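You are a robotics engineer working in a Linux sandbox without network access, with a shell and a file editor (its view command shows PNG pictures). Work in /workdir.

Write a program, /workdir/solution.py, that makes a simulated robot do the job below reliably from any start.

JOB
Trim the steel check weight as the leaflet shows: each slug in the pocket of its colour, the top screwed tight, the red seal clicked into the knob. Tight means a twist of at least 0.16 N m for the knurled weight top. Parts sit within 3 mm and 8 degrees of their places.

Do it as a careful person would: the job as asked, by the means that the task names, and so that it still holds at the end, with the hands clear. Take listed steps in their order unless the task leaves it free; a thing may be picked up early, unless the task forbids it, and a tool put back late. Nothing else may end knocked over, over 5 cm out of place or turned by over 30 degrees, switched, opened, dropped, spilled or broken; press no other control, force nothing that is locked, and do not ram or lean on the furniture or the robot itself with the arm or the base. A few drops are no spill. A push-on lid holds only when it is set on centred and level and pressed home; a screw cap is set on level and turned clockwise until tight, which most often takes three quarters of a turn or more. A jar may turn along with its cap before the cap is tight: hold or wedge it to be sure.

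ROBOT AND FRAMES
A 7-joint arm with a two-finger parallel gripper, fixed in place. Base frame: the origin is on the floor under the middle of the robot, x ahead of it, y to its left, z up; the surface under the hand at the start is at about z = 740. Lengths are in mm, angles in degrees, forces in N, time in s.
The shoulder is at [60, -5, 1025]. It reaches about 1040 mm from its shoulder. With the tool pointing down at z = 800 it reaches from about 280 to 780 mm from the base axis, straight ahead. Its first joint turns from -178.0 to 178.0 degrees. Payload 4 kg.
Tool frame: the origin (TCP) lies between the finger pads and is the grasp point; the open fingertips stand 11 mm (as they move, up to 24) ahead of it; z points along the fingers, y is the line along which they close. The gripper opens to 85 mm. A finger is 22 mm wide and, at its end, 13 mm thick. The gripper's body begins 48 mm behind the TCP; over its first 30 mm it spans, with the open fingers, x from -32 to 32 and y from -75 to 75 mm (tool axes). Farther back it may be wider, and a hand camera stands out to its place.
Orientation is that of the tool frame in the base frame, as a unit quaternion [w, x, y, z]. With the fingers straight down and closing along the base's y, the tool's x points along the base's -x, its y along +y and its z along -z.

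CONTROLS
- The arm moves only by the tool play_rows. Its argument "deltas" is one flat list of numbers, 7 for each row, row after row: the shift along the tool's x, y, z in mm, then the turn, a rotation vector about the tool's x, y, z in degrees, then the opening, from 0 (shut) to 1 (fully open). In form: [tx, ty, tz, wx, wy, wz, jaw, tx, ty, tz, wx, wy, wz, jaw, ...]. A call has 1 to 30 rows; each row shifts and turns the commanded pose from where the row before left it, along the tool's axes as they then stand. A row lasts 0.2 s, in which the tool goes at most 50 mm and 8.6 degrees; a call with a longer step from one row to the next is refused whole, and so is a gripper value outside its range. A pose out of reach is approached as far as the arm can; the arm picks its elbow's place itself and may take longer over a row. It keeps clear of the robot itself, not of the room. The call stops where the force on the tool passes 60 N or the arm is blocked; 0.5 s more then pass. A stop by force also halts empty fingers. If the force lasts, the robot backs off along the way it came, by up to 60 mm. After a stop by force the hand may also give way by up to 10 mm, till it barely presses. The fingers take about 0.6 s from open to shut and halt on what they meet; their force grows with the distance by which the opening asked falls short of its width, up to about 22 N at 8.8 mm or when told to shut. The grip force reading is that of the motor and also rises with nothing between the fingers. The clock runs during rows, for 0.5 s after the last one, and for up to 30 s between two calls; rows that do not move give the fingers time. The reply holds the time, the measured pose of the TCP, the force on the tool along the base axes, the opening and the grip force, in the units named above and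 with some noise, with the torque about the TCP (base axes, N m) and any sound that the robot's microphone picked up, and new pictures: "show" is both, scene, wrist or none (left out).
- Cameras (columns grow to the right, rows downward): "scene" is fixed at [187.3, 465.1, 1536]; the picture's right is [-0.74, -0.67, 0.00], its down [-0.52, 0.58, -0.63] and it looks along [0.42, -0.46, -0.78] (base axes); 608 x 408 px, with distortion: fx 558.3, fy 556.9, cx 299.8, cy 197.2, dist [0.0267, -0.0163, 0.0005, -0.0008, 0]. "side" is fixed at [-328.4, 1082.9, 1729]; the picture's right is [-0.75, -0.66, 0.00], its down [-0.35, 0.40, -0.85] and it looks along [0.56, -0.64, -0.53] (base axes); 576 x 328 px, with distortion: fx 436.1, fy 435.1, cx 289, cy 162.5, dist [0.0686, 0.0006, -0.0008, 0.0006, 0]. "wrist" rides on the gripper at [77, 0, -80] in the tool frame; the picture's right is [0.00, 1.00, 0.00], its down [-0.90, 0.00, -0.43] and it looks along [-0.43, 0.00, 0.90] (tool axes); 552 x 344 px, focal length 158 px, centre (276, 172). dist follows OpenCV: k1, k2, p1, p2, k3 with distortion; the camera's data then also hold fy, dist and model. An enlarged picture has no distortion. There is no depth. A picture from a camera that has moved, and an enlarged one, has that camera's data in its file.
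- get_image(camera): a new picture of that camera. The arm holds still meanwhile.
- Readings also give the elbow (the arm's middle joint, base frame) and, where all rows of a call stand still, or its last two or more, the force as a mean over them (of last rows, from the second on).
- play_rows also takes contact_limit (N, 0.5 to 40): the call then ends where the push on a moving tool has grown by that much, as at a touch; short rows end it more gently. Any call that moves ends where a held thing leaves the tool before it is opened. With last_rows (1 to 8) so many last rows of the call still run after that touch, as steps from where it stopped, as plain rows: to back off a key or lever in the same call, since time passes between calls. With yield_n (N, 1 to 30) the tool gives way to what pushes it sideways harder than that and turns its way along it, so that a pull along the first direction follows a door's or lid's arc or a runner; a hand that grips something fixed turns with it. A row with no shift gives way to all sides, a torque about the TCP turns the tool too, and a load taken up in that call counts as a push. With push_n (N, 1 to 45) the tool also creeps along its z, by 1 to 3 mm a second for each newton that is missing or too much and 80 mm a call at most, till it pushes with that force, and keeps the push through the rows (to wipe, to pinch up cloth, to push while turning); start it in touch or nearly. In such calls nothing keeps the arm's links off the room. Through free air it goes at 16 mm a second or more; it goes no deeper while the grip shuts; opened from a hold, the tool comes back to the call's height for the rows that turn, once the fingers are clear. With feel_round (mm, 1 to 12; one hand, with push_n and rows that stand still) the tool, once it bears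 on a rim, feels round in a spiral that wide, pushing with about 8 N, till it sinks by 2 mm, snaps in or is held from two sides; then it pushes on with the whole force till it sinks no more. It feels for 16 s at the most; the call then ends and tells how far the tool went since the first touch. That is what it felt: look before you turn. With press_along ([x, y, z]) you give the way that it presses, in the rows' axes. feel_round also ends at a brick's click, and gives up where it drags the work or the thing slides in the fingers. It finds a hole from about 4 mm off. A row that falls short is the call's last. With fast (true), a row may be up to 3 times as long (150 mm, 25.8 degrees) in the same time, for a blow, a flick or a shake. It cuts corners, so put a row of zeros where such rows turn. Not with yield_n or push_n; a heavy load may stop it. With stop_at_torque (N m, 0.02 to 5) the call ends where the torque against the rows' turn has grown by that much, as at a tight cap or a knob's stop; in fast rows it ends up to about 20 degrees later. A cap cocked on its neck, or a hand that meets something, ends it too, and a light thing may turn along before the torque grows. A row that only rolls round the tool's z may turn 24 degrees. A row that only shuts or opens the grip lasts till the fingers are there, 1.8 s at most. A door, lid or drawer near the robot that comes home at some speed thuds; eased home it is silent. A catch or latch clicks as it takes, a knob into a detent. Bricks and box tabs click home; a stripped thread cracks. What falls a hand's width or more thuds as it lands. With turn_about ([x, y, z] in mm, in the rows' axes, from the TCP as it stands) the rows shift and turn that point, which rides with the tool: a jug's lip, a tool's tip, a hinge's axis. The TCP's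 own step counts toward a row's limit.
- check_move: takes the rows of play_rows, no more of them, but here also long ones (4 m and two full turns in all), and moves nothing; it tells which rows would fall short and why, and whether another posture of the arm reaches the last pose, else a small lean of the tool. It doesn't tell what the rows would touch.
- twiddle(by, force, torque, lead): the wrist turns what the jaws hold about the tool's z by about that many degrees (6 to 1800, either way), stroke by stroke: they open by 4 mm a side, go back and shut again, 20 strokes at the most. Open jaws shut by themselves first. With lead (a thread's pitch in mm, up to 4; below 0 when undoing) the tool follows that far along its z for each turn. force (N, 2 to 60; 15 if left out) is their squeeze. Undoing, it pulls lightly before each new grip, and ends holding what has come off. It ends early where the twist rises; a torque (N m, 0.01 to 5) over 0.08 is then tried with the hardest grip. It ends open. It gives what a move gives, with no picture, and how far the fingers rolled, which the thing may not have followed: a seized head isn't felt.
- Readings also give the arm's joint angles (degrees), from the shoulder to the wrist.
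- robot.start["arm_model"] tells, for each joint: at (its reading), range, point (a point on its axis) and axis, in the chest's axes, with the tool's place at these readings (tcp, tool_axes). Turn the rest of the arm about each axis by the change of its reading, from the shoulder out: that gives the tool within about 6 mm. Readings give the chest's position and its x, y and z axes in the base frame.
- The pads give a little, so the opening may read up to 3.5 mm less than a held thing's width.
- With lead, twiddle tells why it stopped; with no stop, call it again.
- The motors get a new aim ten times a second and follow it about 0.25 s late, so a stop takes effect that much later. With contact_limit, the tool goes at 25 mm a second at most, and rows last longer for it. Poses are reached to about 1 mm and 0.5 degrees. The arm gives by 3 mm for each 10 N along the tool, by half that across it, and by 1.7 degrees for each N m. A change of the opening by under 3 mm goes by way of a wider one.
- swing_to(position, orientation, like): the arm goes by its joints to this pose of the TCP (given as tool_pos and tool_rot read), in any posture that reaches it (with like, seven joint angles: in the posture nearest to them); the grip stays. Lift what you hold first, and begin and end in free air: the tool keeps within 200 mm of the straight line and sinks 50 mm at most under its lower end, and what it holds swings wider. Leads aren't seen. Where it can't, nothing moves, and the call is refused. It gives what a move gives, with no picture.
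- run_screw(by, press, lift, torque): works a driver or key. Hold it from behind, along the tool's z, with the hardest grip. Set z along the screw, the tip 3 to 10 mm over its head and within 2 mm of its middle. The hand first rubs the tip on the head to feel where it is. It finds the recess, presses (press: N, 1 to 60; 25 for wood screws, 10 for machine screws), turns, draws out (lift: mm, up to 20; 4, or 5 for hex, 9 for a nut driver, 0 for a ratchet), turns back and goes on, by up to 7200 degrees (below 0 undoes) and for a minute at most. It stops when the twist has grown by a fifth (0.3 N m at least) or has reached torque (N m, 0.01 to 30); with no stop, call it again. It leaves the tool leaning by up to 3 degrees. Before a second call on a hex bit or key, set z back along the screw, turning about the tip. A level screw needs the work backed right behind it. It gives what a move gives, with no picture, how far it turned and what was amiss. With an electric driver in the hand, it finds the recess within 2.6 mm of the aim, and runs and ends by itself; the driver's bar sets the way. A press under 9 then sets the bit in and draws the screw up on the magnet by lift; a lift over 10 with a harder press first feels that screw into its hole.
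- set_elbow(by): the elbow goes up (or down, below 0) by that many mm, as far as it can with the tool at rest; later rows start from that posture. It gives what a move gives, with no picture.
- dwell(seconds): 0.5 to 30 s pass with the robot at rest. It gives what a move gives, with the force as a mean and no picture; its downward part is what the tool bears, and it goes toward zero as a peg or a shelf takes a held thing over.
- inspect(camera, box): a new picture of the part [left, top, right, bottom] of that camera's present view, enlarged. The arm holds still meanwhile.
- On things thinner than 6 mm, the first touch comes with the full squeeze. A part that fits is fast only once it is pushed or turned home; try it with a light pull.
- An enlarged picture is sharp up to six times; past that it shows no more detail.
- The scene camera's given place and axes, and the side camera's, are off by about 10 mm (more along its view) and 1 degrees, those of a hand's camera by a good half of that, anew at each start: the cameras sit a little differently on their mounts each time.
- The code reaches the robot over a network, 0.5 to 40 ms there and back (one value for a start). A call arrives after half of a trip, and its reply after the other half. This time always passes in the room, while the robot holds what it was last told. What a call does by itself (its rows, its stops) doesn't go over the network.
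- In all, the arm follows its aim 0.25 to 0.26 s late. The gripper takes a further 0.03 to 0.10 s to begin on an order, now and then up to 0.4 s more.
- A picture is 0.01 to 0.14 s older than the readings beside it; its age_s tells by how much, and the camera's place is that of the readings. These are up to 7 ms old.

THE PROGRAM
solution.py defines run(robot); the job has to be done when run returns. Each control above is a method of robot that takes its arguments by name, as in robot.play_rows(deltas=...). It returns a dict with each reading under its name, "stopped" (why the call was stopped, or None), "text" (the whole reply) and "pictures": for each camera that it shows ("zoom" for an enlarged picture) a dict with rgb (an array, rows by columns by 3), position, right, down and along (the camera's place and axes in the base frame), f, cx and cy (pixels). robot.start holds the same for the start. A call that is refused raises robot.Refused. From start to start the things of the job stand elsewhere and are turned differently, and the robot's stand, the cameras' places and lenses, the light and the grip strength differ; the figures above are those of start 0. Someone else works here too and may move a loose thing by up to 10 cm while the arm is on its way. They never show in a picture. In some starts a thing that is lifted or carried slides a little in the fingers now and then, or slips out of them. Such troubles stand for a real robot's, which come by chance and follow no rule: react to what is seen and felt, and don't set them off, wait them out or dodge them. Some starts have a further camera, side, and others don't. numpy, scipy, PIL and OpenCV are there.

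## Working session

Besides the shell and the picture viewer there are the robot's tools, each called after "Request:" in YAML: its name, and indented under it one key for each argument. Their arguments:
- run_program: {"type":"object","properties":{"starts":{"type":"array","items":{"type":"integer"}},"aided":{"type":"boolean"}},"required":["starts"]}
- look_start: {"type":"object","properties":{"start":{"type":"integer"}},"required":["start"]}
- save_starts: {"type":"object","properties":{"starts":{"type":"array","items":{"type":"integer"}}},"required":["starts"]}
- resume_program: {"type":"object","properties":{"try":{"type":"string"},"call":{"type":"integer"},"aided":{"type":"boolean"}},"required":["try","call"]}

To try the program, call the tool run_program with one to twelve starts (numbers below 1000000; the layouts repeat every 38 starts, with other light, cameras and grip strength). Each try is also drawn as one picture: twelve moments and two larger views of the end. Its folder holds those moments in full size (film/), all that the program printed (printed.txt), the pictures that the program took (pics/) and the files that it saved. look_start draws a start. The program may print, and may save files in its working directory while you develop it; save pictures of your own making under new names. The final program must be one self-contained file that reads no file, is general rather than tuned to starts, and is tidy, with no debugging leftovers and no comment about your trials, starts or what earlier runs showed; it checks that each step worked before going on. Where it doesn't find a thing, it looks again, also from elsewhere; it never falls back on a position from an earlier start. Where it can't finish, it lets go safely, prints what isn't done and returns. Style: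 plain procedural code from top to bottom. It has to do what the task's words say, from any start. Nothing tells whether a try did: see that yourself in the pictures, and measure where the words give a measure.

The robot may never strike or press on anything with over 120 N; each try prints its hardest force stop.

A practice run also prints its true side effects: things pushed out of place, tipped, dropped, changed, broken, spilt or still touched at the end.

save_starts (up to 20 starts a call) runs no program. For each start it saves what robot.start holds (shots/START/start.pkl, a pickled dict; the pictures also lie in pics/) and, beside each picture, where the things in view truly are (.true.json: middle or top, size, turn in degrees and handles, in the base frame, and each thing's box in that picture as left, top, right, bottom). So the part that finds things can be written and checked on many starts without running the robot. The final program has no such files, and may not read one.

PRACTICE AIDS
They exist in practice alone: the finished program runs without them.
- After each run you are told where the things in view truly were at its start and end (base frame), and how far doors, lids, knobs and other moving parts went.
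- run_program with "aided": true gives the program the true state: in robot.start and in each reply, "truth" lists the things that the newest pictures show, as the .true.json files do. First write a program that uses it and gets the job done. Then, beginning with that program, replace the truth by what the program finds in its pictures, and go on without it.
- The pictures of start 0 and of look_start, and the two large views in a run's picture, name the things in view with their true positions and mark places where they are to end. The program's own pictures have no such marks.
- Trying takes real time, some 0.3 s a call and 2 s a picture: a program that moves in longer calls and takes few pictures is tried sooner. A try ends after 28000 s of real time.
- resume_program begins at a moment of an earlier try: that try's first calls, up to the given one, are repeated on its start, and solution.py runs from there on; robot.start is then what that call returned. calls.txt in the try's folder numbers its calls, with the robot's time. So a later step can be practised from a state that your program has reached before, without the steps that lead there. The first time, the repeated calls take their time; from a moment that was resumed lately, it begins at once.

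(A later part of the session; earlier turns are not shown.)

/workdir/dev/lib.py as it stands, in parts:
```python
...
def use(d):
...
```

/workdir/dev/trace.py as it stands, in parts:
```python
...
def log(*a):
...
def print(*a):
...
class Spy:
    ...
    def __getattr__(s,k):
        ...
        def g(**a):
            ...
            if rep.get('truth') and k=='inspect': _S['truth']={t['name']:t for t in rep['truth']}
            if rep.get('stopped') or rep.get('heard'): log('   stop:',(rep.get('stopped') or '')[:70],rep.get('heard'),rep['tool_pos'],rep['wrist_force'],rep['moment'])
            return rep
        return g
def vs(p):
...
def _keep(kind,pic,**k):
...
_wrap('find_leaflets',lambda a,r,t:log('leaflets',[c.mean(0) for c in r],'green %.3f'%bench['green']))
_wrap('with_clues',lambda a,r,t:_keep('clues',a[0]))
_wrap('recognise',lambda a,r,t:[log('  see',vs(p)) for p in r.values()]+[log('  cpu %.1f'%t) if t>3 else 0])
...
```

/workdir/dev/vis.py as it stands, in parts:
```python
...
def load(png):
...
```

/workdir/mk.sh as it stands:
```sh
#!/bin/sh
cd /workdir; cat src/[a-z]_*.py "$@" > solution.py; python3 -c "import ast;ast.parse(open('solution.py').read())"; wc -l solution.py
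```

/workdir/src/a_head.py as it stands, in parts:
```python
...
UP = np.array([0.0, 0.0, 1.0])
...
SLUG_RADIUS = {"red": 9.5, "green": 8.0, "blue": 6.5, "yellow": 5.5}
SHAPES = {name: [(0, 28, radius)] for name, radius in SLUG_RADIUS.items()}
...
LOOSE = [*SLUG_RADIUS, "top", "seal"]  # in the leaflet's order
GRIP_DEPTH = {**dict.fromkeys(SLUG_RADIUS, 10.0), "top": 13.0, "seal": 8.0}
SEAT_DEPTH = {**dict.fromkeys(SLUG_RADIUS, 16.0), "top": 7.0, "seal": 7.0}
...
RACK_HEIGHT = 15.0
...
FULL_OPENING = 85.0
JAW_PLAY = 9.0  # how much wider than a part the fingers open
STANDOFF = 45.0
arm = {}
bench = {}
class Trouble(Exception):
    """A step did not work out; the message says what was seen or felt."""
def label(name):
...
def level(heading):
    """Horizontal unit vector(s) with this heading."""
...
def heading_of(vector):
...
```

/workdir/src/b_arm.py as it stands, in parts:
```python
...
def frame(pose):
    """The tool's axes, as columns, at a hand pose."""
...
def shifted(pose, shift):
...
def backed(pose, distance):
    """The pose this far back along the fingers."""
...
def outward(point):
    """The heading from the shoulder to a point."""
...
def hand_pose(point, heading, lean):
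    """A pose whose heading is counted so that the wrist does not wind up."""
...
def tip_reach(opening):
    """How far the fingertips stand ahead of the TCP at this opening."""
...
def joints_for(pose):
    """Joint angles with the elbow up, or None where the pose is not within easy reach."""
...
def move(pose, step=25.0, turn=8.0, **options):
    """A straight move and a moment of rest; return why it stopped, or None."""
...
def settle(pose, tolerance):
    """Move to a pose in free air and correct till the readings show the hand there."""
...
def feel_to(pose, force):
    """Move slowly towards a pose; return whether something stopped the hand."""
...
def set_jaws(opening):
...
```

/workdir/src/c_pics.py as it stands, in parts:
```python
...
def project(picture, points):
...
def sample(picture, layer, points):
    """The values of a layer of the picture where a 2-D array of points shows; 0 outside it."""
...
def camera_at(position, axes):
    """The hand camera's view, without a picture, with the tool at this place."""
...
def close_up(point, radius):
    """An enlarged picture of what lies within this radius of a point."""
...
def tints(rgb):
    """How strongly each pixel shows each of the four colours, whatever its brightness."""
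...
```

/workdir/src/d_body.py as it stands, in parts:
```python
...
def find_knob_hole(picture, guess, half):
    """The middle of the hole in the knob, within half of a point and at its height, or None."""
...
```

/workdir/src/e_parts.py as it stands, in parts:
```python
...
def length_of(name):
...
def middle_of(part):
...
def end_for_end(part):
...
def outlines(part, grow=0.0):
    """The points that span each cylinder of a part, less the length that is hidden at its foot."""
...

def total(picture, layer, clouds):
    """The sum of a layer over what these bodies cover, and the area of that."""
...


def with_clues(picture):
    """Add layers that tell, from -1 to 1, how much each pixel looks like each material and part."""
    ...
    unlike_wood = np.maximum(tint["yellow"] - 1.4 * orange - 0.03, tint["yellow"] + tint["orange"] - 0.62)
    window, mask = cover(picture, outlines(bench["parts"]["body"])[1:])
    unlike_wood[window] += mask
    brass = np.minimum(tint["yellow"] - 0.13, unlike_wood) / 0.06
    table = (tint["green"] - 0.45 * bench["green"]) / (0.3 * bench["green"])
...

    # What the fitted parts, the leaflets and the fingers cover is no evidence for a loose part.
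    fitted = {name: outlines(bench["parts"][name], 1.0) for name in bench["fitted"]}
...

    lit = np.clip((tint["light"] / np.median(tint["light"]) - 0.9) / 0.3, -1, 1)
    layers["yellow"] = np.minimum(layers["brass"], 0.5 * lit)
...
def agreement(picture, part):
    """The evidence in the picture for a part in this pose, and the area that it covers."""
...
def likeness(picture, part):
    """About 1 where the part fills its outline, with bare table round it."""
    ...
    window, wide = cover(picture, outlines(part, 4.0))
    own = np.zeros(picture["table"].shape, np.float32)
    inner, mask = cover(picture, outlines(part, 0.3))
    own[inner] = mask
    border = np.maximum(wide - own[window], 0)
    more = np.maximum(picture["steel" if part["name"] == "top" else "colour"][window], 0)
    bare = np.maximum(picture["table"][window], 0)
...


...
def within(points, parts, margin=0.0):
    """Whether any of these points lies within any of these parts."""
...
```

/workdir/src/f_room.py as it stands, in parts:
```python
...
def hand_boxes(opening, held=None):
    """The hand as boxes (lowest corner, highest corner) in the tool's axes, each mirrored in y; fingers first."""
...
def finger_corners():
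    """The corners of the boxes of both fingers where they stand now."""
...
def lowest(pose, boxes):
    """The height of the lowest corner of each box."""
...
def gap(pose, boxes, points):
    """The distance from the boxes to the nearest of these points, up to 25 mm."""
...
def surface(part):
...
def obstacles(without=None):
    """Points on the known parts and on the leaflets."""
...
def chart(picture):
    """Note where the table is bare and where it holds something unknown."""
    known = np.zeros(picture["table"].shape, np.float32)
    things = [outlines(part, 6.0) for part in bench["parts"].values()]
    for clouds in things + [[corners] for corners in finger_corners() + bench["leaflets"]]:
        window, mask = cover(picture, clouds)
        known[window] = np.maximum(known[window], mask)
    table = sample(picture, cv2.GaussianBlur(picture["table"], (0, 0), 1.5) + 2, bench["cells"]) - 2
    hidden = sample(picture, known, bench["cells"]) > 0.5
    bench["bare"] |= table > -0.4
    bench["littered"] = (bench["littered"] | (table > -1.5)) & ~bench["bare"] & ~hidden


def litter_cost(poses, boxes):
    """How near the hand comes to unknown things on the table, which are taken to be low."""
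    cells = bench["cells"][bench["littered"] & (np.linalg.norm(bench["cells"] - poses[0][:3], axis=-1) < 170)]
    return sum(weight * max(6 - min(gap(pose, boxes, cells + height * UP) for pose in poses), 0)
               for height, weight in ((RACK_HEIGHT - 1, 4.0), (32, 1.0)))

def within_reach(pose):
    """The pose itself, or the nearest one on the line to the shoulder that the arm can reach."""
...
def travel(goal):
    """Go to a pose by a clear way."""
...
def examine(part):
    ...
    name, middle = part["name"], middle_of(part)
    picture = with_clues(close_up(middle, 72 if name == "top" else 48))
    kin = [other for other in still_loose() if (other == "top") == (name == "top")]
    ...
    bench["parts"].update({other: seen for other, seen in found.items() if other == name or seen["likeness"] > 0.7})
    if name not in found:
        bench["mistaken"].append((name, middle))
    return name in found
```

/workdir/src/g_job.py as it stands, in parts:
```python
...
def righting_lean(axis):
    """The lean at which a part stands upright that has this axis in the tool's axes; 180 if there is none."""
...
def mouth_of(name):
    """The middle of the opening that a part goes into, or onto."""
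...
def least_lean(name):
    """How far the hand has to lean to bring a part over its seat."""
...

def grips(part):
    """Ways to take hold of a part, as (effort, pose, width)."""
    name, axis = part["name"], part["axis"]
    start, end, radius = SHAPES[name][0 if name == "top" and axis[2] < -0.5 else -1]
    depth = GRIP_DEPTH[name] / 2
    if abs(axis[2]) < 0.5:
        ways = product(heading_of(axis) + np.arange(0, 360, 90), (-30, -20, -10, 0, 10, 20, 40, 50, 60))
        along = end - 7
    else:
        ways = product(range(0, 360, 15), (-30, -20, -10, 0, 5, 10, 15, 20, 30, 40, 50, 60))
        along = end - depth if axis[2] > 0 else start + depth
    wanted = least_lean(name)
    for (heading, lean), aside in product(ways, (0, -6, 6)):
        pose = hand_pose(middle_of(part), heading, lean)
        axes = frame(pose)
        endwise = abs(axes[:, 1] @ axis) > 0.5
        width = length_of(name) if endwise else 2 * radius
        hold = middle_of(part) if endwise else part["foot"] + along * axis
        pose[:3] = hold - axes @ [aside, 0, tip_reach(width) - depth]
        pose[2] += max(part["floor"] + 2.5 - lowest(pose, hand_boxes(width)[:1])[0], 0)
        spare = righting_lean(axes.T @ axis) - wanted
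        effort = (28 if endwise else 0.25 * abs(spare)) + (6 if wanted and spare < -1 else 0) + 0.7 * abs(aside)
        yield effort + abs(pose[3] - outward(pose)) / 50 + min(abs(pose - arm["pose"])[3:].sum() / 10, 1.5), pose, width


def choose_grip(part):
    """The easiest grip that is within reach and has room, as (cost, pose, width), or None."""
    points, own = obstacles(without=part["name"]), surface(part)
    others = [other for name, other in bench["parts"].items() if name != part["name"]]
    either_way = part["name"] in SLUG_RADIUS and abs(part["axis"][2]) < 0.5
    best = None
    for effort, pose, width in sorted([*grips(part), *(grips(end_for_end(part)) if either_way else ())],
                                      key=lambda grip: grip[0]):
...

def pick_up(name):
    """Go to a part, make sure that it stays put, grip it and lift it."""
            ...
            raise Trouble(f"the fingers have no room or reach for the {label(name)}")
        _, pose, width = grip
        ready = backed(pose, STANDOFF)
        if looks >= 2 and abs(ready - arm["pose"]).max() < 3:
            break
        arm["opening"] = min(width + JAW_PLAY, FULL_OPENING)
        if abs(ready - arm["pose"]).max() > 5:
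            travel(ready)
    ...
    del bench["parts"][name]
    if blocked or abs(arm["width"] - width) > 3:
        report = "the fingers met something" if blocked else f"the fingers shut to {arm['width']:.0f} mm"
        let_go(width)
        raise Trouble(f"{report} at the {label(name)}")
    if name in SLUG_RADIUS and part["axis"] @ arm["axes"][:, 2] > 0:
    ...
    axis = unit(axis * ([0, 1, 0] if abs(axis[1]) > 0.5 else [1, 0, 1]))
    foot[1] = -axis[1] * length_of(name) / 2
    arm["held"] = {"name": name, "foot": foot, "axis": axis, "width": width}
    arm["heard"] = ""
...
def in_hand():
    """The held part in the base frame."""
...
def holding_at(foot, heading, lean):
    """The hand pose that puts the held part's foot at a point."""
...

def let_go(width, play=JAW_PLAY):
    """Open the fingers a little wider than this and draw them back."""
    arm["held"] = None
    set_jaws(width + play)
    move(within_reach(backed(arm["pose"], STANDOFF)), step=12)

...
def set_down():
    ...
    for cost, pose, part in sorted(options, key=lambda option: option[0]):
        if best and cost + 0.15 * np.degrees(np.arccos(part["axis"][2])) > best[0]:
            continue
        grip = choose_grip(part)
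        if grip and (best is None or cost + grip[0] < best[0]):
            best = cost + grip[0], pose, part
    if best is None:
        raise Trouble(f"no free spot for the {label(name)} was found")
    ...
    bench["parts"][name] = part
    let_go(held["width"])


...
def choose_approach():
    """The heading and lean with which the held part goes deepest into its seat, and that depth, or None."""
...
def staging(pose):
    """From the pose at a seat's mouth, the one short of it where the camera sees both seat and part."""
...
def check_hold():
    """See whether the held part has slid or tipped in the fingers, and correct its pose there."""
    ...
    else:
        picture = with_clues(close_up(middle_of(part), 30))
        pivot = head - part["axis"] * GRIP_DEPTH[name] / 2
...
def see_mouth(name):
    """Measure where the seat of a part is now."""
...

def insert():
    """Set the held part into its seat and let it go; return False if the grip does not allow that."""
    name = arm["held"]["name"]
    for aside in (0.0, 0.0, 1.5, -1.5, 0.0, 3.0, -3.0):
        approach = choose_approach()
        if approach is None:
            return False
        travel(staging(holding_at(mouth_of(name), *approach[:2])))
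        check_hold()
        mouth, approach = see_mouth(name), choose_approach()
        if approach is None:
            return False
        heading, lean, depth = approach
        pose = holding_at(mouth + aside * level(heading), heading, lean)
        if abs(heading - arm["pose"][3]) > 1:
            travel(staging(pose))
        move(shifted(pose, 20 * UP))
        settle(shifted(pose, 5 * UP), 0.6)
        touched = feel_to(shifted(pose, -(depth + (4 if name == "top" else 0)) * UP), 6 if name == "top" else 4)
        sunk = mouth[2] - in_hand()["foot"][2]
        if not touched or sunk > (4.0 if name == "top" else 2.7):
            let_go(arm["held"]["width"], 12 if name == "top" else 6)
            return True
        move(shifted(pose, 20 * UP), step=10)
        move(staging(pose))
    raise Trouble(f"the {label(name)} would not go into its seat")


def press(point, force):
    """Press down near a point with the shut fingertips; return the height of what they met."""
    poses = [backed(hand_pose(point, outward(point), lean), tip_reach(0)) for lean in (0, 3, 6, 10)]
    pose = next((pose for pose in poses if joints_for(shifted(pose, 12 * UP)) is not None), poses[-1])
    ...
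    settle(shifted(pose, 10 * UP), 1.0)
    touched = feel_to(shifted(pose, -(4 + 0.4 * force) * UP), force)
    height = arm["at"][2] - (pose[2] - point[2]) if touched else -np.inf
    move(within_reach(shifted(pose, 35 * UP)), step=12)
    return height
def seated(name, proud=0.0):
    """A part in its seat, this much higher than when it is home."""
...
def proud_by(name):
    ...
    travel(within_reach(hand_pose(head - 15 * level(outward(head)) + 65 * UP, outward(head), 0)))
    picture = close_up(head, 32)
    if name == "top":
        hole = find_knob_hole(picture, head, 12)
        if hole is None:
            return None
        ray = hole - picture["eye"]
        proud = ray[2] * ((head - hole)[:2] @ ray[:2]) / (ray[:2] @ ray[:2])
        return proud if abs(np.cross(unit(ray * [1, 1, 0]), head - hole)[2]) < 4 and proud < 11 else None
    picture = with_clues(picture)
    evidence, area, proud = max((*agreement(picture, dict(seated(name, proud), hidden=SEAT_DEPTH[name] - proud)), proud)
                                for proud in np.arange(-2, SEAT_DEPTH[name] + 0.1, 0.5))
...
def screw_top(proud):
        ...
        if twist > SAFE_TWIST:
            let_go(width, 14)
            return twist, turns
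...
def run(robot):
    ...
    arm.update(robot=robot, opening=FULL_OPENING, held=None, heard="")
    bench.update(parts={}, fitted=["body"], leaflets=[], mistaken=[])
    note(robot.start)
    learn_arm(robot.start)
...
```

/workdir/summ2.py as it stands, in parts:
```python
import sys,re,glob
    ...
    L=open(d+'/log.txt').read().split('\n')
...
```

View /workdir/v/a.png

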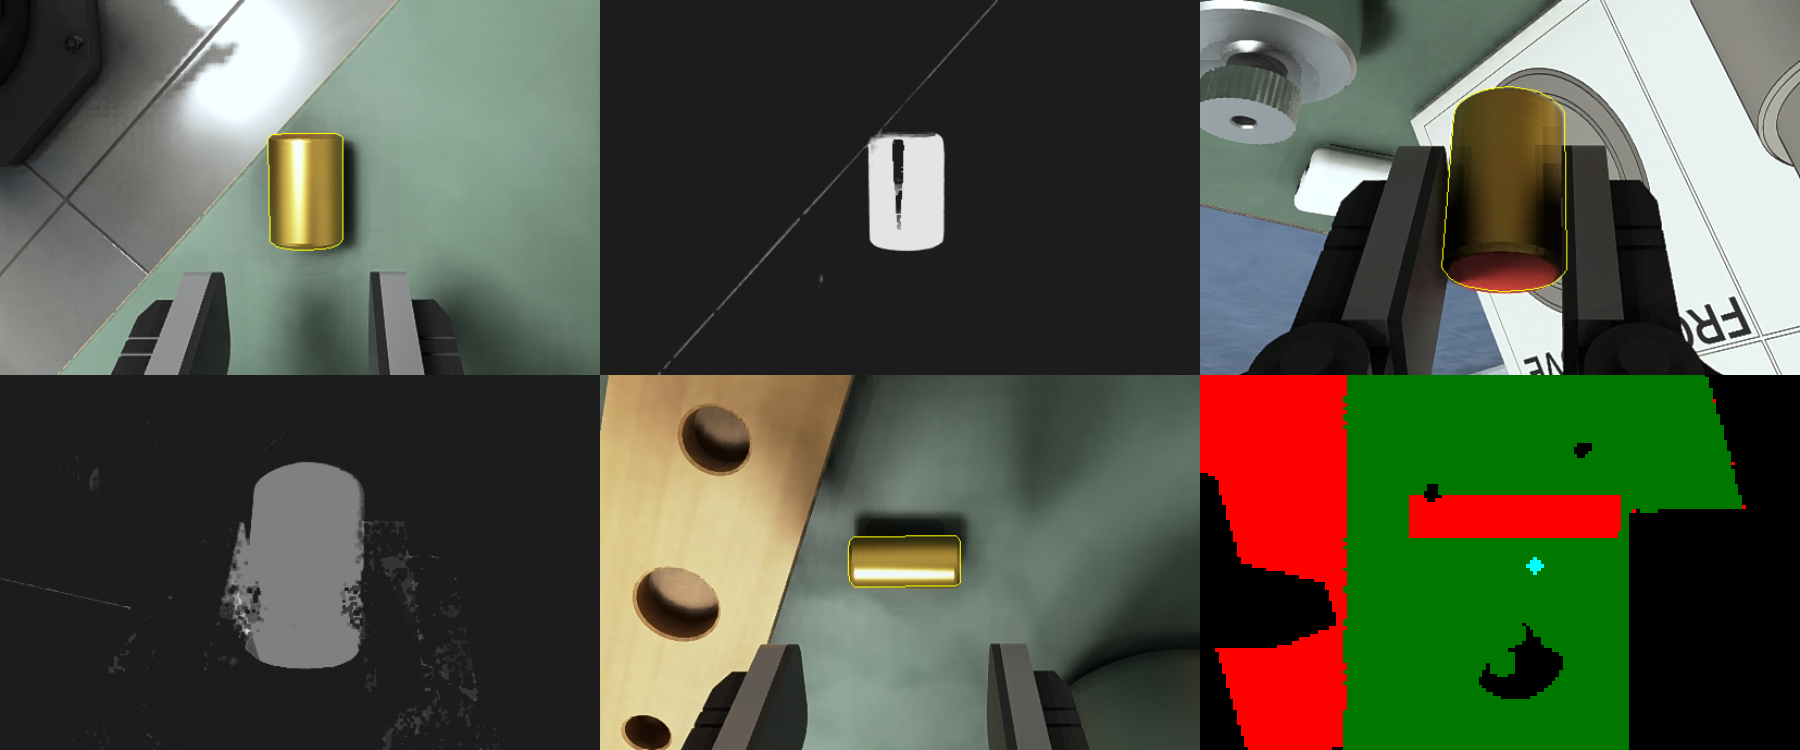

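```bash
cd /workdir && python3 - <<'E'
from dev.ed import *
# ---- clues
sub('e','def with_clues(picture):','def with_clues(picture, expected=None):')
cut('e','''    # What the fitted parts, the leaflets''','''    lit = np.clip(''','''    # What the fitted parts, the leaflets and the fingers cover is no evidence, unless a part is expected there.
    fitted = {name: outlines(bench["parts"][name], 1.0) for name in bench["fitted"]}
    slugs = [fitted[name] for name in SLUG_RADIUS if name in fitted and "top" not in fitted]
    sheets = [[corners] for corners in bench["leaflets"]]
    fingers = [[corners] for corners in finger_corners()]
    free = shown(picture, [outlines(expected, 1.5)] if expected else [])
    layers["steel"] = np.minimum(layers["steel"], 1 - shown(picture, [*fitted.values(), *sheets, *fingers]) + free)
    ceiling = 1 - shown(picture, slugs + sheets) + free
    layers.update({name: np.minimum(layers[name], ceiling) for name in ("brass", "red", "green", "blue")})

    streak = int(4 * picture["f"] / (picture["eye"][2] - bench["table"]))
    closed = cv2.morphologyEx(layers["brass"], cv2.MORPH_CLOSE, np.ones((streak + 1, streak + 1)))
    layers["brass"] = np.where(tint["light"] > 235, closed, layers["brass"])  # glints count as brass
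''')
sub('e','''    window, mask = cover(picture, outlines(bench["parts"]["body"])[1:])
    unlike_wood[window] += mask
''','''    unlike_wood += shown(picture, [outlines(bench["parts"]["body"])[1:]])
''')
sub('e','''def total(''','''def shown(picture, things):
    """A layer that is 1 where any of these things shows, each a list of convex bodies."""
    layer = np.zeros(picture["rgb"].shape[:2], np.float32)
    for window, mask in (cover(picture, clouds) for clouds in things):
        layer[window] = np.maximum(layer[window], mask)
    return layer


def total(''')
sub('e','''    own = np.zeros(picture["table"].shape, np.float32)
    inner, mask = cover(picture, outlines(part, 0.3))
    own[inner] = mask
    border = np.maximum(wide - own[window], 0)
''','''    border = np.maximum(wide - shown(picture, [outlines(part, 0.3)])[window], 0)
''')
cut('f','''    known = np.zeros(picture["table"].shape''','''    bench["littered"] =''','''    things = [outlines(part, 6.0) for part in bench["parts"].values()]
    known = shown(picture, things + [[corners] for corners in finger_corners() + bench["leaflets"]])
    table = sample(picture, cv2.GaussianBlur(picture["table"], (0, 0), 1.5) + 2, bench["cells"]) - 2
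    hidden = sample(picture, known, bench["cells"]) > 0.5
    bench["bare"] |= (table > -0.4) & ~hidden
''')
cut('f','''    return sum(weight * max(6''','''def within_reach''','''    low, high = (min(gap(pose, boxes, cells + height * UP) for pose in poses) for height in (RACK_HEIGHT - 1, 32))
    return 40 * (low < 1.5) + 3 * max(6 - low, 0) + max(6 - high, 0)


''')
sub('f','''with_clues(close_up(middle, 72 if name == "top" else 48))''','''with_clues(close_up(middle, 72 if name == "top" else 48), part)''')
sub('f','''    if name not in found:
        bench["mistaken"].append((name, middle))
''','''    if name in found:
        chart(picture)
    else:
        bench["mistaken"].append((name, middle))
''')
sub('g','with_clues(close_up(middle_of(part), 30))','with_clues(close_up(middle_of(part), 30), part)')
# ---- grips
cut('g','def grips(part):','def choose_grip','''def grips(part):
    """Ways to take hold of a part, as (effort, pose, width, opening)."""
    name, axis = part["name"], part["axis"]
    start, end, radius = SHAPES[name][0 if name == "top" and axis[2] < -0.5 else -1]
    depth, wanted = GRIP_DEPTH[name] / 2, least_lean(name)
    if abs(axis[2]) < 0.5:
        ways = product(heading_of(axis) + np.arange(0, 360, 90), (0, -15, 15, -30, 30), range(-40, 61, 10))
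        along = end - 7
    else:
        ways = product(range(0, 360, 15), (0,), (-30, -20, -10, 0, 5, 10, 15, 20, 30, 40, 50, 60))
        along = end - depth if axis[2] > 0 else start + depth
    for heading, skew, lean in ways:
        square = frame([0, 0, 0, heading, lean])
        endwise = abs(square[:, 1] @ axis) > 0.5
        if endwise and skew:
            continue
        width = length_of(name) if endwise else 2 * radius
        hold = middle_of(part) if endwise else part["foot"] + along * axis
        righting = righting_lean(square.T @ axis)
        effort = (0.25 * min(abs(righting - wanted), 60) + 12 * (not -42 < righting < 62) + 4 * endwise
                  + 6 * (wanted > 0 and righting < wanted - 1) + 0.3 * abs(skew))
        pose = hand_pose(hold, heading + skew, lean)
        effort += abs(pose[3] - outward(pose)) / 50 + min(abs(pose - arm["pose"])[3:].sum() / 10, 1.5)
        axes = frame(pose)
        pose = backed(pose, tip_reach(width) - depth)
        pose[2] += max(part["floor"] + 2.5 - lowest(pose, hand_boxes(width)[:1])[0], 0)
        for aside, play in product((0, -5, 5, -9, 9), (JAW_PLAY, 5)):
            yield (effort + 0.7 * abs(aside) + 2 * (JAW_PLAY - play), shifted(pose, aside * axes[:, 0]),
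                   width, width + play + 0.35 * abs(skew))


''')
cut('g','def choose_grip','def pick_up','''def choose_grip(part, limit=np.inf):
    """The easiest grip that is within reach, has room and costs under a limit, as (cost, pose, width, opening)."""
    others = [other for name, other in bench["parts"].items() if name != part["name"]]
    points, own = obstacles(without=part["name"]), surface(part)
    points = points[np.linalg.norm(points - part["foot"], axis=1) < 450]
    either_way = part["name"] in SLUG_RADIUS and abs(part["axis"][2]) < 0.5
    best = None
    for effort, pose, width, opening in sorted([*grips(part), *(grips(end_for_end(part)) if either_way else ())],
                                               key=lambda grip: grip[0]):
        if effort > limit:
            break
        poses = [pose, backed(pose, 15), backed(pose, STANDOFF), shifted(pose, 15 * UP), shifted(pose, 35 * UP)]
        boxes = hand_boxes(opening)
        if lowest(pose, boxes[1:]).min() < bench["table"] + 10 or any(joints_for(other) is None for other in poses):
            continue
        if any(gap(pose, boxes, cloud) < 1.5 for cloud in (own, points)):
            continue
        room = min(gap(other, boxes, points) for other in poses)
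        sight = np.linspace(part["foot"], camera_at(poses[2][:3], frame(pose))["eye"], 50)
        tried = sum((abs(pose - other) < [15, 15, 15, 20, 15]).all() for other in bench["failed grips"])
        cost = (effort + max(12 - room, 0) ** 2 / 5 + litter_cost(poses[:2], boxes)
                + 30 * within(sight, others, 3) + 40 * tried)
        if room >= 1.5 and cost < limit:
            limit, best = cost, (cost, pose, width, opening)
    return best


''')
sub('g','''        _, pose, width = grip
''','''        _, pose, width, opening = grip
''')
sub('g','''        arm["opening"] = min(width + JAW_PLAY, FULL_OPENING)
''','''        arm["opening"] = min(opening, FULL_OPENING)
''')
sub('g','''    if blocked or abs(arm["width"] - width) > 3:
        report = "the fingers met something" if blocked else f"the fingers shut to {arm['width']:.0f} mm"
        let_go(width)
''','''    told_by_size = name in SLUG_RADIUS and part["axis"][2] < 0.5
    if blocked or abs(arm["width"] - width) > (1.3 if told_by_size else 3):
        report = "the fingers met something" if blocked else f"the fingers shut to {arm['width']:.0f} mm"
        bench["failed grips"].append(pose)
        let_go(max(opening, arm["width"] + 4 * (not blocked)))
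''')
sub('g','''    foot[1] = -axis[1] * length_of(name) / 2
''','''    foot[1] = -axis[1] * length_of(name) / 2
''')
sub('g','''def let_go(width, play=JAW_PLAY):
    """Open the fingers a little wider than this and draw them back."""
    arm["held"] = None
    set_jaws(width + play)
''','''def let_go(opening):
    """Open the fingers this far and draw them back."""
    arm["held"] = None
    set_jaws(opening)
''')
sub('g','''    let_go(held["width"])
''','''    let_go(held["width"] + JAW_PLAY)
''')
sub('g','let_go(width, 14)','let_go(width + 14)')
sub('g','''        if best and cost + 0.15 * np.degrees(np.arccos(part["axis"][2])) > best[0]:
            continue
        grip = choose_grip(part)
        if grip and (best is None or cost + grip[0] < best[0]):
            best = cost + grip[0], pose, part
''','''        limit = best[0] - cost if best else np.inf
        grip = choose_grip(part, limit) if limit > 0.1 * np.degrees(np.arccos(part["axis"][2])) else None
        if grip:
            best = cost + grip[0], pose, part
''')
sub('g','leaflets=[], mistaken=[])','leaflets=[], mistaken=[])\n    bench["failed grips"] = []')
# ---- insert
cut('g','def insert():','def press(','''def insert():
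    """Set the held part into its seat and let it go; return False if the grip does not allow that."""
    name = arm["held"]["name"]
    enough = 4.0 if name == "top" else 3.0
    for _ in range(4):
        approach = choose_approach()
        if approach is None:
            return False
        travel(staging(holding_at(mouth_of(name), *approach[:2])))
        check_hold()
        mouth, approach = see_mouth(name), choose_approach()
        if approach is None:
            return False
        heading, lean, depth = approach
        pose = holding_at(mouth, heading, lean)
        if abs(heading - arm["pose"][3]) > 1:
            travel(staging(pose))
        move(shifted(pose, 20 * UP))
        settle(shifted(pose, 5 * UP), 0.6)
        touched = feel_to(shifted(pose, -(depth + (3 if name == "top" else 0)) * UP), 10)
        if touched and mouth[2] - in_hand()["foot"][2] < enough:
            play([arm["pose"]] * 2, push_n=8, feel_round=4, press_along=[float(value) for value in -arm["aim"][2]])
        if not touched or mouth[2] - in_hand()["foot"][2] > enough:
            let_go(arm["held"]["width"] + (12 if name == "top" else 6))
            return True
        move(shifted(pose, 20 * UP), step=10)
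        move(staging(pose))
    raise Trouble(f"the {label(name)} would not go into its seat")


''')
sub('g','''    picture = close_up(head, 32)
    if name == "top":
        hole = find_knob_hole(picture, head, 12)
        if hole is None:
            return None
''','''    picture = with_clues(close_up(head, 32))
    if name == "top":
        hole = find_knob_hole(picture, head, 12)
        slugs = [outlines(dict(seated(slug), hidden=SEAT_DEPTH[slug])) for slug in SLUG_RADIUS]
        paint = np.max([tints(picture["rgb"])[slug] for slug in SLUG_RADIUS], 0)
        if hole is None or np.mean(paint[shown(picture, slugs) > 0.5] > 0.25) > 0.2:
            return None
''')
sub('g','''    picture = with_clues(picture)
    evidence, area, proud''','''    evidence, area, proud''')
sub('dev/trace.py',"log('   stop:',(rep.get('stopped') or '')[:70]","log('   stop:',(rep.get('stopped') or '')[11:50]")
sub('dev/trace.py',"            return rep\n","            if a.get('feel_round'): log('   feel_round:',rep['text'][:200].replace('\\n',' '))\n            return rep\n")
sub('dev/trace.py',"_keep('clues',a[0])","_keep('clues',a[0],expected=a[1] if len(a)>1 else None,maps={k:np.packbits(bench[k]) for k in ('bare','littered') if k in bench})")
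E
cat >> dev/lib.py <<'E'
def draw(p,part,im,col=(0,255,255)):
    for c in outlines(part): cv2.polylines(im,[cv2.convexHull(np.int32(project(p,c)))],True,col,1)
    return im
def use_all(run,calls):
    D,B=pickle.load(open('runs/%s/log.pkl'%run,'rb')); d=[d for d in D if d['calls']<=calls][-1]; p=use(d)
    bench.update(cells=B['cells'],bare=B['bare'],littered=B['littered']); bench.setdefault('failed grips',[])
    for k,v in d.get('maps',{}).items(): bench[k]=np.unpackbits(v)[:B['bare'].size].reshape(B['bare'].shape).astype(bool)
    return d,p
E
cat > t.py <<'E'
exec(open('dev/lib.py').read())
import time
d,p=use_all('018_start2',252); part=bench['parts']['blue']; p=with_clues(p,part); print(likeness(p,part))
t=time.time(); print(choose_grip(part),time.time()-t)
d,p=use_all('018_start2',100); p=with_clues(p,in_hand()); print(agreement(p,in_hand()))
d,p=use_all('018_start2',77); part=bench['parts']['red']; p=with_clues(p,part); print(likeness(p,part))
t=time.time(); print(choose_grip(part),time.time()-t)
d,p=use_all('018_start25',132); part=bench['parts']['blue']
t=time.time(); print(choose_grip(part),time.time()-t)
for n in ('yellow','top','seal'): t=time.time(); print(choose_grip(bench['parts'][n]),time.time()-t)
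d,p=use_all('018_start7',265); print(d['calls'])
E
python3 t.py
```

```text
0.842989835730998
(np.float64(36.47851579324865), array([723.48, 294.52, 767.76,  95.59,  10.  ]), 13.0, 27.25) 2.3064017295837402
(12648.6611328125, 19409.224609375)
0.8777706603975766
(np.float64(40.493258444907205), array([542.86, 244.73, 768.22, -31.97,   0.  ]), 19.0, 33.25) 10.816419124603271
(np.float64(17.389380202479533), array([ 88.31, 501.3 , 769.96,  24.49,  50.  ]), 13.0, 22.0) 0.1778109073638916
(np.float64(1.5538144768395938), array([496.17, 479.3 , 781.78,  45.  ,   0.  ]), 11.0, 20.0) 0.11719036102294922
(np.float64(1.5722285121264463), array([511.83, 398.27, 805.64,  45.  ,   0.  ]), 36, 45.0) 0.11961936950683594
(np.float64(1.6111168954607207), array([117.86, 595.88, 772.78,  90.  ,   0.  ]), 16, 25.0) 0.12394022941589355
255
```

```bash
cd /workdir && cat > dev/off.py <<'E'

_sm=see_mouth; _offs=[2.6,2.0,1.3,3.0,2.5,2.2]; _done=set()
def see_mouth(name):
    r=_sm(name)
    if name in _done: return r
    _done.add(name); k=LOOSE.index(name)
    return r+_offs[k]*level(70.0*k)
E
./mk.sh dev/trace.py dev/off.py
```

```text
1424 solution.py
```

Request:
run_program:
  starts: [6,30]
  aided: true

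```text
start 6: the program ran to its end; ended at 420 s after 296 calls; force stops 0; side effects: none; picture: runs/019_start6/film.png
truly, at the start (base frame, mm): red tipped slug middle [460.0, 117.0, 754.0], turned 161.0 degrees; blue tipped slug middle [564.0, 178.0, 754.0], turned 67.0 degrees; green tipped slug middle [512.0, 351.0, 754.0], turned -63.0 degrees; yellow tipped slug middle [640.0, 177.0, 754.0], turned 34.0 degrees; knurled weight top middle [564.0, -28.0, 768.0], turned 117.0 degrees; red seal middle [655.0, 81.0, 748.0], turned -77.0 degrees; slug holder middle [595.0, 240.0, 747.0], turned -90.0 degrees; check weight body middle [585.0, 90.0, 788.0], turned -90.0 degrees; pan carrier middle [525.0, 455.0, 748.0], turned -85.0 degrees; round pan middle [690.0, 445.0, 753.0], turned 0.0 degrees
truly, at the end (base frame, mm): red tipped slug middle [597.0, 103.0, 834.0], turned 158.0 degrees; blue tipped slug middle [598.0, 77.0, 834.0], turned -20.0 degrees; green tipped slug middle [572.0, 77.0, 834.0], turned -69.0 degrees; yellow tipped slug middle [572.0, 103.0, 834.0], turned 27.0 degrees; knurled weight top middle [585.0, 90.0, 852.0], turned 111.0 degrees; red seal middle [585.0, 90.0, 882.0], turned -49.0 degrees; check weight body middle [585.0, 90.0, 788.0], turned -90.0 degrees; slug holder middle [595.0, 240.0, 747.0], turned -90.0 degrees; check weight leaflet middle [850.0, 45.0, 873.0], turned -88.0 degrees
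The top was screwed on by 3.0 turns, to 0.35 N m.
Done: the slugs are in their pockets, the top is tight and the seal has clicked in.

start 30: the program ran to its end; ended at 375 s after 265 calls; force stops 0; side effects: none; picture: runs/019_start30/film.png
truly, at the start (base frame, mm): red tipped slug middle [624.0, 110.0, 754.0], turned 117.0 degrees; blue tipped slug middle [640.0, 228.0, 754.0], turned 66.0 degrees; green tipped slug middle [609.0, 160.0, 754.0], turned -16.0 degrees; yellow tipped slug middle [826.0, 139.0, 754.0], turned -113.0 degrees; knurled weight top middle [762.0, 5.0, 768.0], turned -145.0 degrees; red seal middle [686.0, 278.0, 748.0], turned -139.0 degrees; check weight body middle [735.0, 190.0, 788.0], turned -90.0 degrees
truly, at the end (base frame, mm): red tipped slug middle [748.0, 202.0, 834.0], turned 117.0 degrees; blue tipped slug middle [747.0, 178.0, 834.0], turned 70.0 degrees; green tipped slug middle [722.0, 177.0, 834.0], turned -16.0 degrees; yellow tipped slug middle [722.0, 202.0, 834.0], turned -49.0 degrees; knurled weight top middle [735.0, 190.0, 852.0], turned -145.0 degrees; red seal middle [735.0, 190.0, 882.0], turned -100.0 degrees; check weight body middle [735.0, 190.0, 788.0], turned -90.0 degrees; slug holder middle [745.0, 340.0, 747.0], turned -90.0 degrees; check weight leaflet middle [1004.0, 151.0, 873.0], turned -92.0 degrees
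The top was screwed on by 3.0 turns, to 0.38 N m.
Done: the slugs are in their pockets, the top is tight and the seal has clicked in.
```

```bash
cd /workdir && python3 summ2.py 019 '>>|feel.*foot|feel_round|NO ROUTE|set down|Traceback|Error|thud|twist|press|proud' 32 | cut -c1-260
```

```text
== runs/019_start6 [419.9 c296] end
[ 73.8 c58]   feel True [ 0.7  0.1 15.6] foot [3.  0.2 0.1]
[ 73.8 c59]    feel_round: clock: 80.4 tool_pos: [597.8, 102.8, 860.0] tool_rot: [0.0, 0.995, 0.095, 0.0] wrist_force: [0.6, -0.7, 0.3] mean force: [-
[ 85.4 c64]   proud red 0.5
[109.7 c80]   feel True [-0.3 -1.  14.6] foot [-0.1  0.8 -1.4]
[109.7 c81]    feel_round: clock: 112.8 tool_pos: [572.5, 77.8, 861.5] tool_rot: [-0.002, 0.997, 0.076, 0.0] wrist_force: [-0.3, 0.3, 0.6] mean force:
[117.6 c86]   proud green 1.0
[143.1 c104]   feel False [ 1.  -0.2 -0.5] foot [-0.3  0.5 -6.5]
[148.3 c109]   proud blue -1.0
[171.1 c125]   feel True [1.3 0.8 6.1] foot [-1.1 -0.7 -0.9]
[171.1 c126]    feel_round: clock: 178.9 tool_pos: [568.4, 101.2, 869.9] tool_rot: [-0.005, 0.995, 0.099, 0.006] wrist_force: [0.7, -0.4, 0.7] mean fo
[183.8 c131]   proud yellow 0.5
[211.2 c152]   feel True [ 0.2 -0.1 11. ] foot [ 0.6 -2.6  1. ]
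[211.2 c153]    feel_round: clock: 216.1 tool_pos: [585.3, 90.1, 893.6] tool_rot: [0.002, 0.996, 0.086, -0.002] wrist_force: [0.7, 0.0, -3.6] mean for
[220.9 c158]   proud top 4.607279068126531
[343.6 c234]   twist 0.347 [585.   90.3 889.8 -66.9   0.1]
[356.2 c242]   press 4 0.4 
[356.2 c242] >> The top was screwed on by 3.0 turns, to 0.35 N m.
[405.1 c284]   feel False [-0.2 -0.   4. ] foot [ 2.  -0.2 -0.5]
[411.0 c289]   proud seal 7.0
[417.8 c294]   press 18 0.6 snap
[419.9 c296] >> Done: the slugs are in their pockets, the top is tight and the seal has clicked in.
== runs/019_start30 [375.3 c265] end
[ 74.5 c57]   feel False [-2.1 -0.1  0.1] foot [  0.4  -0.1 -15.4]
[ 79.8 c62]   proud red -2.0
[101.8 c80]   feel True [ 0.4 -0.9 12.8] foot [ 0.7  0.2 -2.7]
[101.8 c81]    feel_round: clock: 111.7 tool_pos: [723.3, 178.2, 860.7] tool_rot: [0.004, 0.991, 0.13, 0.01] wrist_force: [-0.9, -1.1, -0.1] mean forc
[116.4 c86]   proud green -2.0
[136.3 c104]   feel False [0.4 0.  0.3] foot [-0.4  0.2 -4.7]
[141.3 c109]   proud blue 0.0
[168.0 c126]   feel False [1.3 0.8 0.6] foot [-1.3 -0.4 -6.4]
[173.2 c131]   proud yellow 0.0
[196.0 c147]   feel True [-0.4 -0.7  9.6] foot [ 0.2 -2.2 -0.4]
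[196.0 c148]    feel_round: clock: 200.5 tool_pos: [734.2, 189.8, 894.6] tool_rot: [-0.007, 0.99, 0.137, 0.042] wrist_force: [-0.9, 0.2, -1.9] mean fo
[205.2 c153]   proud top 4.601314600681089
[327.1 c229]   twist 0.380 [734.7 190.7 889.1 -61.4   0. ]
[338.2 c236]   press 4 0.0 
[338.2 c236] >> The top was screwed on by 3.0 turns, to 0.38 N m.
[360.9 c253]   feel False [0.4 1.1 6.5] foot [ 3.   0.5 -0.5]
[366.4 c258]   proud seal 0.5
[373.1 c263]   press 18 -inf snap
[375.3 c265] >> Done: the slugs are in their pockets, the top is tight and the seal has clicked in.
```

```bash
cd /workdir && python3 - <<'E'
from dev.ed import *
sub('g','''        touched = feel_to(shifted(pose, -(depth + (3 if name == "top" else 0)) * UP), 10)
        if touched and mouth[2]''','''        feel_to(shifted(pose, -(depth + (3 if name == "top" else 0)) * UP), 10)
        if mouth[2]''')
sub('g','''        if not touched or mouth[2] - in_hand()''','''        if mouth[2] - in_hand()''')
sub('g','''    touched = feel_to(shifted(pose, -(4 + 0.4 * force) * UP), force)
    height = arm["at"][2] - (pose[2] - point[2]) if touched else -np.inf
''','''    feel_to(shifted(pose, -(6 + 0.4 * force) * UP), force)
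    height = arm["at"][2] - (pose[2] - point[2])
''')
sub('dev/trace.py',"rep['text'][:200].replace('\\n',' ')","rep['tool_pos']")
E
./mk.sh dev/trace.py
```

```text
1417 solution.py
```

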